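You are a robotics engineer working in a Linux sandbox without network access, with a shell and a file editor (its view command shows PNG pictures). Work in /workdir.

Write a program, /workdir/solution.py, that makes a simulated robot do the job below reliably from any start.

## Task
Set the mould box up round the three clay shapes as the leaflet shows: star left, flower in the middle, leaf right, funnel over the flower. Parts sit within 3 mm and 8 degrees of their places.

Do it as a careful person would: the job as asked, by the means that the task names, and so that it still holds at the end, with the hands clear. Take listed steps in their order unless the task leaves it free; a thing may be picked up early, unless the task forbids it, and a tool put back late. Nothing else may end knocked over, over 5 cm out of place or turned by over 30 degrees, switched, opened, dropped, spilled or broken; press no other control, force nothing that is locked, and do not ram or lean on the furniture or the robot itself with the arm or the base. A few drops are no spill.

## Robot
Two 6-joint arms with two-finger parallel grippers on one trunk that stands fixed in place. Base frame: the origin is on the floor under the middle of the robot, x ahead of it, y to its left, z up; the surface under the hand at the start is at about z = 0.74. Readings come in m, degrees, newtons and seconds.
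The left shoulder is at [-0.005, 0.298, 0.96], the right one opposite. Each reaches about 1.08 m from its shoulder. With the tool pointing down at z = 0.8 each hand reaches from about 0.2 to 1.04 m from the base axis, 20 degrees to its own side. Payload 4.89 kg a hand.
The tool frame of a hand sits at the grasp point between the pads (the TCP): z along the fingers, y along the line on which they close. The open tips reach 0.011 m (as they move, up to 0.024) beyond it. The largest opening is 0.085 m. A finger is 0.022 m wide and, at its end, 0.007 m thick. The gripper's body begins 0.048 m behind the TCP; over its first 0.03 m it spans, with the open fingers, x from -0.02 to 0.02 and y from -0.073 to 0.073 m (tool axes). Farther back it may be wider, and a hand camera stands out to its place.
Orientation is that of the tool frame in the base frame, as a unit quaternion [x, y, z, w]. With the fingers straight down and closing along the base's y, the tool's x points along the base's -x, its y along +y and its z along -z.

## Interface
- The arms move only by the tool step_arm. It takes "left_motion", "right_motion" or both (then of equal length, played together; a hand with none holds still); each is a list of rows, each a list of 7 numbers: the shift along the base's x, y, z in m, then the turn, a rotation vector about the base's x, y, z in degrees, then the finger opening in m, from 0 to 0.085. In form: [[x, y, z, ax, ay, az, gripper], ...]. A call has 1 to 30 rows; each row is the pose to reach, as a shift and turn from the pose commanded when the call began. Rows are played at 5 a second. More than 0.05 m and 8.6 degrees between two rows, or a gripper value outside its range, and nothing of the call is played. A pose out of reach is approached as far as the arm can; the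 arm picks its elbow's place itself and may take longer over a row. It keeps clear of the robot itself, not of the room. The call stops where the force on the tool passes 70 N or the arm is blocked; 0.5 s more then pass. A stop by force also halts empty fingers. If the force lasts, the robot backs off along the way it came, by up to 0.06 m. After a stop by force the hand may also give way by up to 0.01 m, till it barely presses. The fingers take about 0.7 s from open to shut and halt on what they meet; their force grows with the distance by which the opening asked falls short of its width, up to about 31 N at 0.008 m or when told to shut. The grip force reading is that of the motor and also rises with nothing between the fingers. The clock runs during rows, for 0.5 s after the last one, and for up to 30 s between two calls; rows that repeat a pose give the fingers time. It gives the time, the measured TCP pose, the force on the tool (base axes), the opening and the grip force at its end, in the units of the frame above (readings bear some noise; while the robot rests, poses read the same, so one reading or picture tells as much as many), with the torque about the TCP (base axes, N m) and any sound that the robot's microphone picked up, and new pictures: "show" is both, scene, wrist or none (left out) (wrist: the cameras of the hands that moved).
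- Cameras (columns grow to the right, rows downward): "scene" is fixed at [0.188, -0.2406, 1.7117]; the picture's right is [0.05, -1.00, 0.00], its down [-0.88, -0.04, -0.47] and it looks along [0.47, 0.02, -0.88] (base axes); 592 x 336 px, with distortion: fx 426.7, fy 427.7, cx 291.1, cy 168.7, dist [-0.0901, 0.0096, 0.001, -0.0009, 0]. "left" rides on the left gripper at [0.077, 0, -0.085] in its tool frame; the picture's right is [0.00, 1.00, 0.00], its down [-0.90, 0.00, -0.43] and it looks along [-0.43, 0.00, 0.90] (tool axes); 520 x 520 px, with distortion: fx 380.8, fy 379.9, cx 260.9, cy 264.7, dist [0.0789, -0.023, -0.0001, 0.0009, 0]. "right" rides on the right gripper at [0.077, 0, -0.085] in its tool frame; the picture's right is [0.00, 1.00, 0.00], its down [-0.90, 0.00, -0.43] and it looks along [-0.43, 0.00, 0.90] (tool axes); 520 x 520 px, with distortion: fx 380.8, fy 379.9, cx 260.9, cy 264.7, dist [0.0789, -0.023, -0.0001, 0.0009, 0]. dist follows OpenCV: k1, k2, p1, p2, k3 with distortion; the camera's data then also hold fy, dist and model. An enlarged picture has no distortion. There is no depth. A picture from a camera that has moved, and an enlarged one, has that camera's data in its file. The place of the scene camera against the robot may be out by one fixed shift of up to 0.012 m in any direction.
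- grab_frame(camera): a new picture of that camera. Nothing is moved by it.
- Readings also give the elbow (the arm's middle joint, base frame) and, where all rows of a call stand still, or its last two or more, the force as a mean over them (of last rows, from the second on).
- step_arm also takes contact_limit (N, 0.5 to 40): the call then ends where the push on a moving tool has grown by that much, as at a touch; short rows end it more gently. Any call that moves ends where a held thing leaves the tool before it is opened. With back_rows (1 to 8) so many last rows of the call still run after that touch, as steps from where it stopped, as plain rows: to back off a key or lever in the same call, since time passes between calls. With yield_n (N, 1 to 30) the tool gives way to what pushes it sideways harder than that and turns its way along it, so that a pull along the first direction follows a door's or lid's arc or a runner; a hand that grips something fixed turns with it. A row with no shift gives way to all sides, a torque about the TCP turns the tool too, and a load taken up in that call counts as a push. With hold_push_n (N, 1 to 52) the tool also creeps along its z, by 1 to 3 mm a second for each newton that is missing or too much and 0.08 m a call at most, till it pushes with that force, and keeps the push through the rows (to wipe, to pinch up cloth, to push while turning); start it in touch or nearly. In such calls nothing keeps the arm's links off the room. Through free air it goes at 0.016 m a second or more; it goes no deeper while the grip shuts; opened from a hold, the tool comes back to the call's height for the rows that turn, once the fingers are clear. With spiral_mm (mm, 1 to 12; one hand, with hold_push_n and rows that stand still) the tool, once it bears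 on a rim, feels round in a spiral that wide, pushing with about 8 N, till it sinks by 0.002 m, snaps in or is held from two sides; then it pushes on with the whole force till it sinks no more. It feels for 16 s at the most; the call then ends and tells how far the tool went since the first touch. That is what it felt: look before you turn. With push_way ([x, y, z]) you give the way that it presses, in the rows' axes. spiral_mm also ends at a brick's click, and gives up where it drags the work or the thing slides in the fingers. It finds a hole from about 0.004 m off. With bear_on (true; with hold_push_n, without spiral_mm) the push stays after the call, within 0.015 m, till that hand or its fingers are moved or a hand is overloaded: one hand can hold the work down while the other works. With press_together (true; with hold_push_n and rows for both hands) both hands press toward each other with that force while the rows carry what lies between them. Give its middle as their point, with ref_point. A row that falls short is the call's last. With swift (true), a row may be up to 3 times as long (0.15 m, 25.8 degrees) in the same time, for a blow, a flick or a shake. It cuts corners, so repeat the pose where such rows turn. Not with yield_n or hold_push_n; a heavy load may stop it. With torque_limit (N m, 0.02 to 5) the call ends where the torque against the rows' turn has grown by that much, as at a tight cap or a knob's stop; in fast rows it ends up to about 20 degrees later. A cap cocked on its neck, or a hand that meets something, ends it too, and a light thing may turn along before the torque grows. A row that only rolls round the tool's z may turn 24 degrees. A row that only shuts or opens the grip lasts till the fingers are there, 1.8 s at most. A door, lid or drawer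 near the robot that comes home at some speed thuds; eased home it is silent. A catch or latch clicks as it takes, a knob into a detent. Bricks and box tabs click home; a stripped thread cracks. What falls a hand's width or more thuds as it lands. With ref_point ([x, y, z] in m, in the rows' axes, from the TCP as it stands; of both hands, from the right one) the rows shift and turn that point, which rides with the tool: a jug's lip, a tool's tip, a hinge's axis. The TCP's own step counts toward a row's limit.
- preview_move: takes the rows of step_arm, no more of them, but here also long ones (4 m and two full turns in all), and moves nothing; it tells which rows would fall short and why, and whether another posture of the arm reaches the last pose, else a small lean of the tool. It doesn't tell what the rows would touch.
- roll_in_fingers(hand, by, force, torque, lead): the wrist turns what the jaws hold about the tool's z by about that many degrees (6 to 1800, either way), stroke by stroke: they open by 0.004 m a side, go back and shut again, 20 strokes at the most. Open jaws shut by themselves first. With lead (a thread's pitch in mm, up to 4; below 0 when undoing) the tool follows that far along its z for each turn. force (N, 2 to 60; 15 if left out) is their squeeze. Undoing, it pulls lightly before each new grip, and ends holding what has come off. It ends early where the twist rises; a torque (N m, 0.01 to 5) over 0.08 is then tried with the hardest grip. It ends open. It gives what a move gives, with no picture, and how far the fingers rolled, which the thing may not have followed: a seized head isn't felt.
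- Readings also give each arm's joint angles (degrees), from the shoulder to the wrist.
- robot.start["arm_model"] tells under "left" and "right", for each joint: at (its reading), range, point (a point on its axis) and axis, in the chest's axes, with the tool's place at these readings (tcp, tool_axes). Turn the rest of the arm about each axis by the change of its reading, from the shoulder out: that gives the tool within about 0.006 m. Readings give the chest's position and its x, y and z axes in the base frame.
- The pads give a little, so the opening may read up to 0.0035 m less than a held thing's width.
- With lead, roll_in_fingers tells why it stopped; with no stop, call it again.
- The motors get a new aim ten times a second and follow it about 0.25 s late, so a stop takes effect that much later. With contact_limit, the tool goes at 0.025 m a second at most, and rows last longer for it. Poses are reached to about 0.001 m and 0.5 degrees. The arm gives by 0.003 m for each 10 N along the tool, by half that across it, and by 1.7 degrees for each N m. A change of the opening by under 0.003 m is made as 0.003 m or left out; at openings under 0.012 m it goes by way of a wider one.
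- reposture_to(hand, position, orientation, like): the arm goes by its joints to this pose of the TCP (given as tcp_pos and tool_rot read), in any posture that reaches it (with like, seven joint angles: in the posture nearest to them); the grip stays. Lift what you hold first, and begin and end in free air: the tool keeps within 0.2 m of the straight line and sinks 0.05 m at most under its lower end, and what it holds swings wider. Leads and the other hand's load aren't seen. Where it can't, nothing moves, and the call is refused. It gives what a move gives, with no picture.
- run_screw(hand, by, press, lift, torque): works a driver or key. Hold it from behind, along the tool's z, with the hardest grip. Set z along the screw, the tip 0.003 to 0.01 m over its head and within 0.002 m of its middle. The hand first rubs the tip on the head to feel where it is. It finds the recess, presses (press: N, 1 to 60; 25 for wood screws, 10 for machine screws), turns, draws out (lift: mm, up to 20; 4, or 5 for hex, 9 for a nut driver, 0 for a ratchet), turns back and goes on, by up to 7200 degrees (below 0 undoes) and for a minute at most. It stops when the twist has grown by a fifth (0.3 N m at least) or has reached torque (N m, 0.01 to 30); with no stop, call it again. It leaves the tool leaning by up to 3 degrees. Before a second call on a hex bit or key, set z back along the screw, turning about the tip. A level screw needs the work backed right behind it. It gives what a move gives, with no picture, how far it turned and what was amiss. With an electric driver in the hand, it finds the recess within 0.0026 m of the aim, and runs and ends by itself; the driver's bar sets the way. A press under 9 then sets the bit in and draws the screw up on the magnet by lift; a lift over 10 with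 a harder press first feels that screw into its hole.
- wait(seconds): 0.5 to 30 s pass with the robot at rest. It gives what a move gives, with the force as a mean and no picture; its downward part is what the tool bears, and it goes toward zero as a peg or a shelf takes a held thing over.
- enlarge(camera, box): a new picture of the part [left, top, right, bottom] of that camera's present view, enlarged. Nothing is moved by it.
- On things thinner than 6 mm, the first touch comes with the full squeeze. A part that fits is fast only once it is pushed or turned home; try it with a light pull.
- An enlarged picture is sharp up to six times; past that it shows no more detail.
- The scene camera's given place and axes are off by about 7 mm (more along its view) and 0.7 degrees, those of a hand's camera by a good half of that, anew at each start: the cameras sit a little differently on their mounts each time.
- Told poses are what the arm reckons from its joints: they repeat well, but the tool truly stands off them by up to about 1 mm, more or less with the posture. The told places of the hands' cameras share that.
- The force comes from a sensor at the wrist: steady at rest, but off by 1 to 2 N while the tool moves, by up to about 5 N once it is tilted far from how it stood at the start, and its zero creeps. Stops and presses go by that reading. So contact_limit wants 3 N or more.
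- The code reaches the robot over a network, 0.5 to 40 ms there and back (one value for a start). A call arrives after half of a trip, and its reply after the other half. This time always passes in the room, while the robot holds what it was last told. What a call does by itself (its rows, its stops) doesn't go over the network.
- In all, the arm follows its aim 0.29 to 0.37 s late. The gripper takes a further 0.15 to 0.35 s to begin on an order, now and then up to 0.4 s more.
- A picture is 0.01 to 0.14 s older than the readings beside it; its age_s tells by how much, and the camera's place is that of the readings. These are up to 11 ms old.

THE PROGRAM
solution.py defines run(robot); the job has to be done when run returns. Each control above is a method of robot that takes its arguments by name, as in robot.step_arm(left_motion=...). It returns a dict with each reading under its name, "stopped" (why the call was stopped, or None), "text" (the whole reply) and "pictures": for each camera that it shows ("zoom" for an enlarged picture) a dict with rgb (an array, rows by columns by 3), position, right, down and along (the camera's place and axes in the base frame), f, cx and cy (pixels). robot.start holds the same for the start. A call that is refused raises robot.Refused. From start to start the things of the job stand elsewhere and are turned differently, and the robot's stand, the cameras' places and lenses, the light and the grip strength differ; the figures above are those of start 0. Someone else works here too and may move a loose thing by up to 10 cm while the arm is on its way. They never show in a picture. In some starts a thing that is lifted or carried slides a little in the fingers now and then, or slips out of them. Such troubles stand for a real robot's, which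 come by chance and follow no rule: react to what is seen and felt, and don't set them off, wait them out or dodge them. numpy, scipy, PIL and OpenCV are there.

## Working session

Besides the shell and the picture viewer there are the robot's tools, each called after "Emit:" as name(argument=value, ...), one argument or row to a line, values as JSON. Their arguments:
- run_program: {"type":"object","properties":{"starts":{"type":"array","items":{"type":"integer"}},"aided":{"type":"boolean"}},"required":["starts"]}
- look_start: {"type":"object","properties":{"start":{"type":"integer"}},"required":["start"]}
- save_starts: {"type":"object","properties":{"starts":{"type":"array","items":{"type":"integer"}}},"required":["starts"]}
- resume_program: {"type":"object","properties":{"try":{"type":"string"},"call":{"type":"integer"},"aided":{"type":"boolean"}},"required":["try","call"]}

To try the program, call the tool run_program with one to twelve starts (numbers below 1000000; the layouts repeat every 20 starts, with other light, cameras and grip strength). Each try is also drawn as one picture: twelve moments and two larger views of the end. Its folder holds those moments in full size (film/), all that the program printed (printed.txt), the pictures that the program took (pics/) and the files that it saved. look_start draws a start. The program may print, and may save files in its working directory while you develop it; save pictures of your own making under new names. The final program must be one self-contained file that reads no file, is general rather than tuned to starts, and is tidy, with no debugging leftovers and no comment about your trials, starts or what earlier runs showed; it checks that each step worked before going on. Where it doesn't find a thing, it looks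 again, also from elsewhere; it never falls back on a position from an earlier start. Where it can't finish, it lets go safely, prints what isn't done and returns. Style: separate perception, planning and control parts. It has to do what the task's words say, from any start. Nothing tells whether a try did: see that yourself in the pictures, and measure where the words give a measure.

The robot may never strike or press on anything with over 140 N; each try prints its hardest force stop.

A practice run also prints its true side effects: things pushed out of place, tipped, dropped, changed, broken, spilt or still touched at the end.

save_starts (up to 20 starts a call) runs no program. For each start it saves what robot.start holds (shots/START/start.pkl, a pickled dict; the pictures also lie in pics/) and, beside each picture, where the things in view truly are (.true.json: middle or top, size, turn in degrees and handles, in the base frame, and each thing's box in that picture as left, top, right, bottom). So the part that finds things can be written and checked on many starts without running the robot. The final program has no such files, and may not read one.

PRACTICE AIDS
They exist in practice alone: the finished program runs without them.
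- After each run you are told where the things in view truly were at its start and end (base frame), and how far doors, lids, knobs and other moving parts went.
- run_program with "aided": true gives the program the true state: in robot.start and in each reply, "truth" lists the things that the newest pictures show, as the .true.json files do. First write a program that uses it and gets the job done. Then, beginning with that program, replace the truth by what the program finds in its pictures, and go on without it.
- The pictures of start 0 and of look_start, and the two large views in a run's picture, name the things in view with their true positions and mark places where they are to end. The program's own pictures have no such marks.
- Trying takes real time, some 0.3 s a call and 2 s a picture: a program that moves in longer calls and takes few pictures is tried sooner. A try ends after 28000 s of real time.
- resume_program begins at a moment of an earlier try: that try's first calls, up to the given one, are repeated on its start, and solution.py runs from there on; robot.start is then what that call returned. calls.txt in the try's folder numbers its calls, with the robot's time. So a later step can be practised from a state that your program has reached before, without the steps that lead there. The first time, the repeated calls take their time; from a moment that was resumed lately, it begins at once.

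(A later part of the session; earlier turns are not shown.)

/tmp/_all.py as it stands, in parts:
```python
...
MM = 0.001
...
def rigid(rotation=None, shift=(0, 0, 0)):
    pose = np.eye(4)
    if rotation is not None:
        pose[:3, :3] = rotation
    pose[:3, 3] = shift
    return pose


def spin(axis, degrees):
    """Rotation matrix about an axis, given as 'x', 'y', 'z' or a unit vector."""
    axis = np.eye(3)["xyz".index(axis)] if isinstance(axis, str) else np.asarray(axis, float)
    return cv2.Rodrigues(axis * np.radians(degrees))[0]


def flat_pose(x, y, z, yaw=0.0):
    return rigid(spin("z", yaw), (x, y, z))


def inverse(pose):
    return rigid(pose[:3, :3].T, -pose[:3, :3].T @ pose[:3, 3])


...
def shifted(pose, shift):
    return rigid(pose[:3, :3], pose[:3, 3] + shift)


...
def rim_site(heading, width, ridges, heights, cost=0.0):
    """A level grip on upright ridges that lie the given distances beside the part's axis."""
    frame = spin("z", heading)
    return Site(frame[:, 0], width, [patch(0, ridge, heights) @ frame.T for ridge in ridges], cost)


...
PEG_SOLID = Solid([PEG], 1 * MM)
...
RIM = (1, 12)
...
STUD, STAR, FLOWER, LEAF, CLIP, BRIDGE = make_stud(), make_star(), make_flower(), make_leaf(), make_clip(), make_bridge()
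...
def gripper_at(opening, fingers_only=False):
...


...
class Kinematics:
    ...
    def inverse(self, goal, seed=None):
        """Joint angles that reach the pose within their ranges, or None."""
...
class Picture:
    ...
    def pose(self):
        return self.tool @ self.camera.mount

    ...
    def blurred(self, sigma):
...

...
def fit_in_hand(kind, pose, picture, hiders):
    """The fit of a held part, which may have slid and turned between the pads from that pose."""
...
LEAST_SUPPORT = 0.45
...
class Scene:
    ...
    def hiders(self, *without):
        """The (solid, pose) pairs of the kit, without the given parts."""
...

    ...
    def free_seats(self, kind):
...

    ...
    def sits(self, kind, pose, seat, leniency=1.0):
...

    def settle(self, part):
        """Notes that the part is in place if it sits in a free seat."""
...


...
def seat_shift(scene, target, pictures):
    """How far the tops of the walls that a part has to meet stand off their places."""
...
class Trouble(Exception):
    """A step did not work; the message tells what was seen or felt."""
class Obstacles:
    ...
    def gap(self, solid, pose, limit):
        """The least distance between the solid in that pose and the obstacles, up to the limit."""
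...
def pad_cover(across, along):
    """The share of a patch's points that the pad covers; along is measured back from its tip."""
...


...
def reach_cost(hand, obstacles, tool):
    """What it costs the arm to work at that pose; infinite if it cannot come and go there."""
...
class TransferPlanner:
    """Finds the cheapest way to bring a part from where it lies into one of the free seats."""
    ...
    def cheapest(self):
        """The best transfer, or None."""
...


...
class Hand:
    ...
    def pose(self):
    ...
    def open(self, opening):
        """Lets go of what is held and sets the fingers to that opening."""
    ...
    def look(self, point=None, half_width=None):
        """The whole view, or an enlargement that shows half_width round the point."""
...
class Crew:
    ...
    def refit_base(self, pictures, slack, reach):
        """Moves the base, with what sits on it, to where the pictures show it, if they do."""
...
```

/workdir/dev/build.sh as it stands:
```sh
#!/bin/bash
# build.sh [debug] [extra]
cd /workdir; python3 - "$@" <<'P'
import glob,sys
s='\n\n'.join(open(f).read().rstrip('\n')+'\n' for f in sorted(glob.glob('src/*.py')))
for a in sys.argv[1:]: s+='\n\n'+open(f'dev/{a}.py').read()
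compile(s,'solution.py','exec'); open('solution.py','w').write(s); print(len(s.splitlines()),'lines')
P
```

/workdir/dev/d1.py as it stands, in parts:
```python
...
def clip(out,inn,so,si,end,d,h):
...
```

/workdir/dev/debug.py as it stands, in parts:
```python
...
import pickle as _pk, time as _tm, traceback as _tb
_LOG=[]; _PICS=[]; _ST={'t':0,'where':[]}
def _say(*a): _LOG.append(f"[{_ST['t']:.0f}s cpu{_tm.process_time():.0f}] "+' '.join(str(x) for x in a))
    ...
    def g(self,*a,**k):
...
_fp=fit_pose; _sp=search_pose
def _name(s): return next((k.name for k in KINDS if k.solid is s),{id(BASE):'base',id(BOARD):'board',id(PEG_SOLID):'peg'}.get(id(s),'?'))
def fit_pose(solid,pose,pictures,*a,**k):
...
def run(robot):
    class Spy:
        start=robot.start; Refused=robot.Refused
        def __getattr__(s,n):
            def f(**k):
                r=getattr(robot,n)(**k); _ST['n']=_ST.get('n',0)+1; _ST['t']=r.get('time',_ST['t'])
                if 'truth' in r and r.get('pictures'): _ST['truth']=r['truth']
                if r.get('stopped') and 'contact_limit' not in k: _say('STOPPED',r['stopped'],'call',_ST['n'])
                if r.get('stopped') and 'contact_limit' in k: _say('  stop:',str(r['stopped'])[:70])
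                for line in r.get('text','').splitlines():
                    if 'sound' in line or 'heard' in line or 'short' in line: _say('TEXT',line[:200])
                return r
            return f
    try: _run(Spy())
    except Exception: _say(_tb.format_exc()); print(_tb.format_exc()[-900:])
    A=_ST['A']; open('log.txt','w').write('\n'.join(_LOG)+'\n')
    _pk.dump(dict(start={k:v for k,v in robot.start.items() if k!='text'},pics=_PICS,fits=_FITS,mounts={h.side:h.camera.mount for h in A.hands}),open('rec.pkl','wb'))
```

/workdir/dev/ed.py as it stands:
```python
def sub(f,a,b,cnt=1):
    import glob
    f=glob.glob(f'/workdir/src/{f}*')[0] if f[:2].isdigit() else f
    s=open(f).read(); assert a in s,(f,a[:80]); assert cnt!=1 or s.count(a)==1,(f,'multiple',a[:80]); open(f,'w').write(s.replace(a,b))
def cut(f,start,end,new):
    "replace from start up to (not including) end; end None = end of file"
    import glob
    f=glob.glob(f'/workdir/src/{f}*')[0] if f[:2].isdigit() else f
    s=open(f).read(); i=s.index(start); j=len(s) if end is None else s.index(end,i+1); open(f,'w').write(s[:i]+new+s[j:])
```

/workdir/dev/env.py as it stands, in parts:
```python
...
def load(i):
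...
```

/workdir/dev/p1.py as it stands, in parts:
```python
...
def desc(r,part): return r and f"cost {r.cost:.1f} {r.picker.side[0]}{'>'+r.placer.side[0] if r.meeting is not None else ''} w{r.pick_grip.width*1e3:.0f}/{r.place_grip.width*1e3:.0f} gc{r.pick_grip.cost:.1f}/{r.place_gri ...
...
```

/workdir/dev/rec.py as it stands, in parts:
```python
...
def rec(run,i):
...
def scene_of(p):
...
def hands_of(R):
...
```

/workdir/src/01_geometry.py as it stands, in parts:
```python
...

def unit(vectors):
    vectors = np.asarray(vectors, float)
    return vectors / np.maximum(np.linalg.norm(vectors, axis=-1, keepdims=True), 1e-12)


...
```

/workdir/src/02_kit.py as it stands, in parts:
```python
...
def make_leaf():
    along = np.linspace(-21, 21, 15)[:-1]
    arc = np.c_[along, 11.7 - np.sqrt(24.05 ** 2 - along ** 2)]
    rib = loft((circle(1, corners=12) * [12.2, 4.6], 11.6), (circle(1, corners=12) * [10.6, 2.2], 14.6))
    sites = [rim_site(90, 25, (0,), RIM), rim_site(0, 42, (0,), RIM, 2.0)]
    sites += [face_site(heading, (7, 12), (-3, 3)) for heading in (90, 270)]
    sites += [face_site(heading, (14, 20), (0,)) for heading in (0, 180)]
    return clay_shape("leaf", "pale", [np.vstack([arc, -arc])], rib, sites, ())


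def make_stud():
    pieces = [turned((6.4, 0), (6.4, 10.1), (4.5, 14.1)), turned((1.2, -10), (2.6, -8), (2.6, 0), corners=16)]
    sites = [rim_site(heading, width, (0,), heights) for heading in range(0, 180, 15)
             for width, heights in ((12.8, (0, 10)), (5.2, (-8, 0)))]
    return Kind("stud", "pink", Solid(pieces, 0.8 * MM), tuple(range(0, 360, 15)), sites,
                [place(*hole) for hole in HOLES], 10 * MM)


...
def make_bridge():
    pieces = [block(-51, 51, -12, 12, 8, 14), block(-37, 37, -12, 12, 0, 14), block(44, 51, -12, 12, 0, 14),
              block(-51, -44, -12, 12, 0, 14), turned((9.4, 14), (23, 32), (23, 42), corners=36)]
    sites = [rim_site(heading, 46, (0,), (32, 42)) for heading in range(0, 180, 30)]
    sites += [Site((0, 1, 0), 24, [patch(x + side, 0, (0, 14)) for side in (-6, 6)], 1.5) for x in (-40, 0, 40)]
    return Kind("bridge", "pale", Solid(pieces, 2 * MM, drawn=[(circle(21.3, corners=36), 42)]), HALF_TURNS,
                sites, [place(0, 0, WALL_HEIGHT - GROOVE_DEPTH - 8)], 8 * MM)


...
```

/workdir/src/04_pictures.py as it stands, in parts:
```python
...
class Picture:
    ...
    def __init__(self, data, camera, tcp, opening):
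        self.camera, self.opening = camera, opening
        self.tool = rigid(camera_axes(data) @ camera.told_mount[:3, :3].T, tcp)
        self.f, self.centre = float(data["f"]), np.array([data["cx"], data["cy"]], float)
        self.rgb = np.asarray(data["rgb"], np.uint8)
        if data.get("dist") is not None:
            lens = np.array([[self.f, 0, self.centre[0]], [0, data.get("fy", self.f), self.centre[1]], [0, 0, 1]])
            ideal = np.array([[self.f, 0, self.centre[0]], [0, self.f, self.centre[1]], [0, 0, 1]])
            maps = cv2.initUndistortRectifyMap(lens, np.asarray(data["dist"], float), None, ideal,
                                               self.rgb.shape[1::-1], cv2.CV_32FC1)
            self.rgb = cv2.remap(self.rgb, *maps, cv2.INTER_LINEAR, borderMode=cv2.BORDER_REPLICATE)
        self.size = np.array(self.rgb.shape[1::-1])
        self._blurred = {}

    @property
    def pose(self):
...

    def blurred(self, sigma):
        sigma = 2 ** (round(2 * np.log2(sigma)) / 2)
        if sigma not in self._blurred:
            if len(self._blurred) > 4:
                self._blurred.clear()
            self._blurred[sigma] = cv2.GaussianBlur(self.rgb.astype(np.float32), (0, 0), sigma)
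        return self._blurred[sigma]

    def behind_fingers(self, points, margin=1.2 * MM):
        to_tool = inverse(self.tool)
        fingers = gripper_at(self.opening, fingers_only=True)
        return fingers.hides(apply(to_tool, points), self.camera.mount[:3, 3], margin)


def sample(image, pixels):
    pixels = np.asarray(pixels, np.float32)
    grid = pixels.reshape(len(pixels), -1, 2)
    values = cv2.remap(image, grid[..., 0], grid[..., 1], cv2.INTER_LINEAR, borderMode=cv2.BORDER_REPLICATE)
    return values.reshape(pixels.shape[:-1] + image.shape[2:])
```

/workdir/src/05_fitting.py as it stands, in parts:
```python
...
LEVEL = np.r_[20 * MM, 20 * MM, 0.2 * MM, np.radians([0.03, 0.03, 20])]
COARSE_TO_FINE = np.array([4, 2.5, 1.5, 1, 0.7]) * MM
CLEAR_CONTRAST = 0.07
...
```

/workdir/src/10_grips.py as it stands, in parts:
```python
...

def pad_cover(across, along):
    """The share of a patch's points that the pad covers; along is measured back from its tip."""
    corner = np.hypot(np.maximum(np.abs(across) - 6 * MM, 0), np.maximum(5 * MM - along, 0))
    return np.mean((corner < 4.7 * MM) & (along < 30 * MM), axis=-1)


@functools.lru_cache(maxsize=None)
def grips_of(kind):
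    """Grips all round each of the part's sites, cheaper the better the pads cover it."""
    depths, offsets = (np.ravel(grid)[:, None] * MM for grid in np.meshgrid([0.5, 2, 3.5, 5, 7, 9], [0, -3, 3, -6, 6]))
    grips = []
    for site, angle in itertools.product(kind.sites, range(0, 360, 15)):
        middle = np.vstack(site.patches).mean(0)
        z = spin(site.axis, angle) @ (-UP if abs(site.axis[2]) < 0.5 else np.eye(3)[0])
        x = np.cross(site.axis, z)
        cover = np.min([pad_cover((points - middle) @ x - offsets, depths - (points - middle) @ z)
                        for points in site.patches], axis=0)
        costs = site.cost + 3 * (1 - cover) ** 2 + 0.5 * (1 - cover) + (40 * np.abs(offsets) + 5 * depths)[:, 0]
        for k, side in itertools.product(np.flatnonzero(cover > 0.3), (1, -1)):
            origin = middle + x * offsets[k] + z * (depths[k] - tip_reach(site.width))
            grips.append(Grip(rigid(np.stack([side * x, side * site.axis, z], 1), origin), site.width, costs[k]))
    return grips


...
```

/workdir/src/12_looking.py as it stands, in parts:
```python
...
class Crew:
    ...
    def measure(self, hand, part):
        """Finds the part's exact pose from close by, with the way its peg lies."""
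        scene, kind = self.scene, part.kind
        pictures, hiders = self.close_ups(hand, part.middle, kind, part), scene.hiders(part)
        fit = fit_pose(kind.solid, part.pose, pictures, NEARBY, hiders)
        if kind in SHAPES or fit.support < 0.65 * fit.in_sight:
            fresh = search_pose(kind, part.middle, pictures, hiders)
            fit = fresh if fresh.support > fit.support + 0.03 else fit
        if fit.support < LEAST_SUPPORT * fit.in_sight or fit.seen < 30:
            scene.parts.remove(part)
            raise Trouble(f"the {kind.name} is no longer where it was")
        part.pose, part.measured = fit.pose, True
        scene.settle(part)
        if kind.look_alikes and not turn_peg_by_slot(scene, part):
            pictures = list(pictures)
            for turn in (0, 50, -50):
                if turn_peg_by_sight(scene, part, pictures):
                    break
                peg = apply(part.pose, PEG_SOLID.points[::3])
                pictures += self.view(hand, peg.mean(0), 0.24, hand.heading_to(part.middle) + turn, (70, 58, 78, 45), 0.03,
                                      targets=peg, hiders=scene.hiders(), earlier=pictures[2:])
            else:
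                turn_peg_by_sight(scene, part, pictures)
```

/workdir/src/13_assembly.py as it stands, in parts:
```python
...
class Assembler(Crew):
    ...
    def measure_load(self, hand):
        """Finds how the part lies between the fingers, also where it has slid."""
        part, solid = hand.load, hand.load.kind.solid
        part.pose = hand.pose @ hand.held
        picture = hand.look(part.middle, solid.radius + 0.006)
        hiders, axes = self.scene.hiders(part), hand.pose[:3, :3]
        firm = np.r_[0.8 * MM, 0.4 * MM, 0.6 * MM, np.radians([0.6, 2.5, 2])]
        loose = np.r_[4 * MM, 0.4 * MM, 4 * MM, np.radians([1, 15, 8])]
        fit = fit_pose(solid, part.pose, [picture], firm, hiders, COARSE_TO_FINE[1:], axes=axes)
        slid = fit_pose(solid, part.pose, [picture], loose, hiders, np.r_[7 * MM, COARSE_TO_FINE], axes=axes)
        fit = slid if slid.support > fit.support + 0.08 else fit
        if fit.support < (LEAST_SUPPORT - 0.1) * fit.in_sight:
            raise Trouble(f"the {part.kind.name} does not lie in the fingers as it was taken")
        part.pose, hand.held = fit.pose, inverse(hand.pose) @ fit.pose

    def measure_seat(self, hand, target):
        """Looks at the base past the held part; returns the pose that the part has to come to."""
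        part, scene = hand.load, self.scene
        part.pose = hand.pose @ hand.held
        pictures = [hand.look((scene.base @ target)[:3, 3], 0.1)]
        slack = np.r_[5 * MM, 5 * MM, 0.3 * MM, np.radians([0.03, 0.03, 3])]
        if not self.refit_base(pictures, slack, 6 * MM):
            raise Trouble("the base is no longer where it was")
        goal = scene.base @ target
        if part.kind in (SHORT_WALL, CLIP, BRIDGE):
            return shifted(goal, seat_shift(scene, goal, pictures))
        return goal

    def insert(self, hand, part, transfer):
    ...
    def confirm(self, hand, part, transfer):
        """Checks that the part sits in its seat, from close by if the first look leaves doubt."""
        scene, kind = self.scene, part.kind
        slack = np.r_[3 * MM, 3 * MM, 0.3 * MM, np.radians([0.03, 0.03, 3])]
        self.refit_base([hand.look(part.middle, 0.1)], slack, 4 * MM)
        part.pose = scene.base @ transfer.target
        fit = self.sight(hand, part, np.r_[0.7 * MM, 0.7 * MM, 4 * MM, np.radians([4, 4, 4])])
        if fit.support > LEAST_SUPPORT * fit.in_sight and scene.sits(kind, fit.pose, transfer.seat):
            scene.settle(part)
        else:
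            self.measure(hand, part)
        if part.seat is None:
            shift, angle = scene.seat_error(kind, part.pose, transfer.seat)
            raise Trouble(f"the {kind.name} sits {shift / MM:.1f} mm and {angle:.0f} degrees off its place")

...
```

```bash
cd /workdir/dev && python3 - <<'E'
from ed import *
cut('10','def pad_cover(','@functools.lru_cache(maxsize=None)\ndef grips_of','''def pad_cover(across, along):
    """The share of a patch's points that lie well inside the pad; along is measured back from its tip."""
    inside = 5 * MM - np.hypot(np.maximum(np.abs(across) - 6 * MM, 0), np.maximum(5 * MM - along, 0))
    return np.mean(np.clip(inside / (3 * MM), 0, 1) * (along < 30 * MM), axis=-1)


''')
sub('10','''    depths, offsets = (np.ravel(grid)[:, None] * MM for grid in np.meshgrid([0.5, 2, 3.5, 5, 7, 9], [0, -3, 3, -6, 6]))
''','''    depths, offsets = (np.ravel(grid)[:, None] * MM
                       for grid in np.meshgrid([0.5, 2, 3.5, 5, 7, 9], [0, -3, 3, -6, 6, -8.5, 8.5]))
''')
sub('10','np.flatnonzero(cover > 0.3)','np.flatnonzero(cover > 0.33)')
sub('02','for heading in range(0, 180, 15)\n','for heading in range(0, 180, 30)\n')
sub('02','rim_site(0, 42, (0,), RIM, 2.0)','rim_site(0, 42, (0,), RIM, 2.5)')
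# blur cache
sub('04','''        self._blurred = {}

''','''
''')
cut('04','    def blurred(self','    def behind_fingers','''    def blurred(self, sigma):
        return blurred_picture(self, 2 ** (round(2 * np.log2(sigma)) / 2))

''')
sub('04','def sample(image','''@functools.lru_cache(maxsize=14)
def blurred_picture(picture, sigma):
    return cv2.GaussianBlur(picture.rgb.astype(np.float32), (0, 0), sigma)


def sample(image''')
cut('13','        part, solid = hand.load, hand.load.kind.solid','    def measure_seat','''        part = hand.load
        part.pose = hand.pose @ hand.held
        picture = hand.look(part.middle, part.kind.solid.radius + 0.008)
        fit = fit_in_hand(part.kind, part.pose, picture, self.scene.hiders(part))
        if fit.support < (LEAST_SUPPORT + 0.1) * fit.in_sight:
            raise Trouble(f"the {part.kind.name} does not lie in the fingers as it was taken")
        part.pose, hand.held = fit.pose, inverse(hand.pose) @ fit.pose

''')
sub('13','''            return shifted(goal, seat_shift(scene, goal, pictures))
        return goal
''','''            goal = shifted(goal, seat_shift(scene, goal, pictures))
        tool, obstacles = goal @ inverse(hand.held), self.obstacles(hand)
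        if obstacles.gap(gripper_at(hand.opening), tool, 1 * MM) < -1.5 * MM or reach_cost(hand, obstacles, tool) == np.inf:
            raise Trouble(f"the {part.kind.name} has shifted in the fingers too far to be set in")
        return goal
''')
sub('12','''        part.pose, part.measured = fit.pose, True
        scene.settle(part)
''','''        part.pose, part.measured = fit.pose, True
        if any(scene.sits(kind, part.pose, seat, 4) for seat in scene.free_seats(kind)):
            self.refit_base([hand.look(part.middle, 0.1)], BASE_DRIFT, 4 * MM)
            scene.settle(part)
        if kind is STUD:
            part.pose = with_level_x(part.pose)
''')
sub('05','COARSE_TO_FINE = ','BASE_DRIFT = np.r_[4 * MM, 4 * MM, 0.3 * MM, np.radians([0.03, 0.03, 3])]\nCOARSE_TO_FINE = ')
sub('13','''        slack = np.r_[5 * MM, 5 * MM, 0.3 * MM, np.radians([0.03, 0.03, 3])]
        if not self.refit_base(pictures, slack, 6 * MM)''','''        if not self.refit_base(pictures, BASE_DRIFT, 6 * MM)''')
sub('13','''        slack = np.r_[3 * MM, 3 * MM, 0.3 * MM, np.radians([0.03, 0.03, 3])]
        self.refit_base([hand.look(part.middle, 0.1)], slack, 4 * MM)''','''        self.refit_base([hand.look(part.middle, 0.1)], BASE_DRIFT, 4 * MM)''')
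sub('01','def unit(vectors)','''def with_level_x(pose):
    """The pose turned about its own z so that its x is level."""
    return pose @ flat_pose(0, 0, 0, np.degrees(np.arctan2(-pose[2, 0], pose[2, 1])))


def unit(vectors)''')
# recorder: stream to disk
sub('debug.py',"_LOG=[]; _PICS=[];","""class _Stream:
    n=0
    def __init__(s,name,mode): s.f=open(name,mode); s.b='b' in mode
    def __len__(s): return s.n
    def append(s,x):
        s.n+=1
        if s.b: _pk.dump(x,s.f)
        else: s.f.write(x+'\\n')
        s.f.flush()
_LOG=_Stream('log.txt','w'); _PICS=_Stream('pics.pkl','wb');""")
sub('debug.py',"open('log.txt','w').write('\\n'.join(_LOG)+'\\n')","import resource; _say('end maxrss MB',resource.getrusage(resource.RUSAGE_SELF).ru_maxrss//1024)")
sub('debug.py',"pics=_PICS,","")
sub('debug.py',"id(PEG_SOLID):'peg'}.get(id(s),'?')","id(PEG_SOLID):'peg'}.get(id(s),'base')")
sub('rec.py',"    P=[]\n","""    P=[]
    if 'pics' not in R:
        R['pics']=[]; g=open(f.replace('rec.pkl','pics.pkl'),'rb')
        while g.peek(1): R['pics'].append(pickle.load(g))
""")
E
cat > p3.py <<'E'
from rec import *
from p1 import desc
R=rec('012',16); P=R['P']; sc=scene_of(P[23]); hs=hands_of(R)
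part=[p for p in sc.parts if p.kind is STUD][0]; part.pose=with_level_x(part.pose); p0=part.pose
for yaw in range(0,360,45):
    part.pose=rigid(spin('z',yaw)@p0[:3,:3],p0[:3,3])
    t=time.time(); pl=TransferPlanner(sc,part,hs); t1=time.time()-t; r=pl.cheapest(); print(yaw,len(pl.grips),f'{t1:.1f} {time.time()-t:.1f}',desc(r,part),r and (r.pick_grip.tool[:3,3]*1e3).round(1))
E
(python3 p3.py > o1.txt; SH=1 python3 p1.py 010 0 1 2 >> o1.txt) & SH=1 python3 p1.py 010 3 4 6 7 8 9 10 11 12 > o2.txt; wait; cat o1.txt o2.txt
```

```text
0 21072 2.8 16.2 cost 7.8 l>r w5/13 gc1.1/0.4 tilt 3/0 [  0.   20.9 -12.5]
45 21072 2.7 10.5 cost 7.8 r>l w5/13 gc1.1/0.4 tilt 3/0 [  0.   20.9 -12.5]
90 21072 2.2 12.9 cost 7.8 r>l w5/13 gc1.1/0.4 tilt 3/0 [  0.   20.9 -12.5]
135 21072 3.0 10.4 cost 7.8 l>r w5/13 gc1.1/0.4 tilt 3/0 [  0.   20.9 -12.5]
180 21072 3.5 10.9 cost 7.8 l>r w5/13 gc1.1/0.4 tilt 3/0 [  0.   20.9 -12.5]
225 21072 2.1 9.1 cost 7.8 r>l w5/13 gc1.1/0.4 tilt 3/0 [  0.   20.9 -12.5]
270 21072 2.3 9.3 cost 7.8 r>l w5/13 gc1.1/0.4 tilt 3/0 [  0.   20.9 -12.5]
315 21072 2.0 9.4 cost 7.8 l>r w5/13 gc1.1/0.4 tilt 3/0 [  0.   20.9 -12.5]
== start 0
flower     t 34  1.7s cost 4.4 r w33/33 gc2.4/2.4 tilt 22/15
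leaf       t  1  0.8s cost 3.4 l w42/42 gc3.0/3.0 tilt 1/0
== start 1
star       t 36  0.3s cost 3.9 r w30/30 gc1.5/1.5 tilt 36/0
leaf       t180  4.6s cost 9.4 l>r w6/42 gc0.4/2.7 tilt 0/0
== start 2
flower     t180  3.8s cost 6.2 r>l w6/30 gc0.4/0.5 tilt 0/0
leaf       t179  4.0s cost 9.4 r>l w6/42 gc0.4/2.7 tilt 1/0
star       t 37  0.9s cost 5.4 r w35/35 gc3.5/3.5 tilt 22/15
== start 3
leaf       t  6  1.3s cost 3.4 l w42/42 gc3.0/3.0 tilt 6/0
star       t 44  0.6s cost 5.5 r w30/30 gc1.5/1.5 tilt 44/0
== start 4
leaf       t 87  4.8s cost 9.4 l>r w12/42 gc0.3/2.7 tilt 5/0
== start 6
star       t 37  0.7s cost 6.0 l w35/35 gc4.1/4.1 tilt 22/15
leaf       t180  5.1s cost 9.4 l>r w6/42 gc0.4/2.7 tilt 0/0
== start 7
leaf       t  1  0.6s cost 3.3 r w42/42 gc3.0/3.0 tilt 1/0
== start 8
leaf       t  1  0.9s cost 3.5 r w42/42 gc3.4/3.4 tilt 1/0
== start 9
leaf       t 31  3.5s cost 10.8 l w42/42 gc4.4/4.4 tilt 42/30
== start 10
flower     t180  4.5s cost 6.1 l>r w6/30 gc0.4/0.5 tilt 0/0
leaf       t  1  0.6s cost 3.3 r w42/42 gc3.0/3.0 tilt 1/0
== start 11
leaf       t 88  4.5s cost 9.4 r>l w12/42 gc0.3/2.7 tilt 4/0
star       t180  4.3s cost 6.7 r>l w6/30 gc0.4/1.1 tilt 0/0
== start 12
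leaf       t 57  3.0s cost 12.7 r>l w12/42 gc0.8/2.7 tilt 33/0
```

```bash
cd /workdir && dev/build.sh debug && df -h /workdir | tail -1 && du -sh runs
```

```text
2161 lines
/dev/vda        252G  4.3G   77G   6% /
2.6G	runs
```

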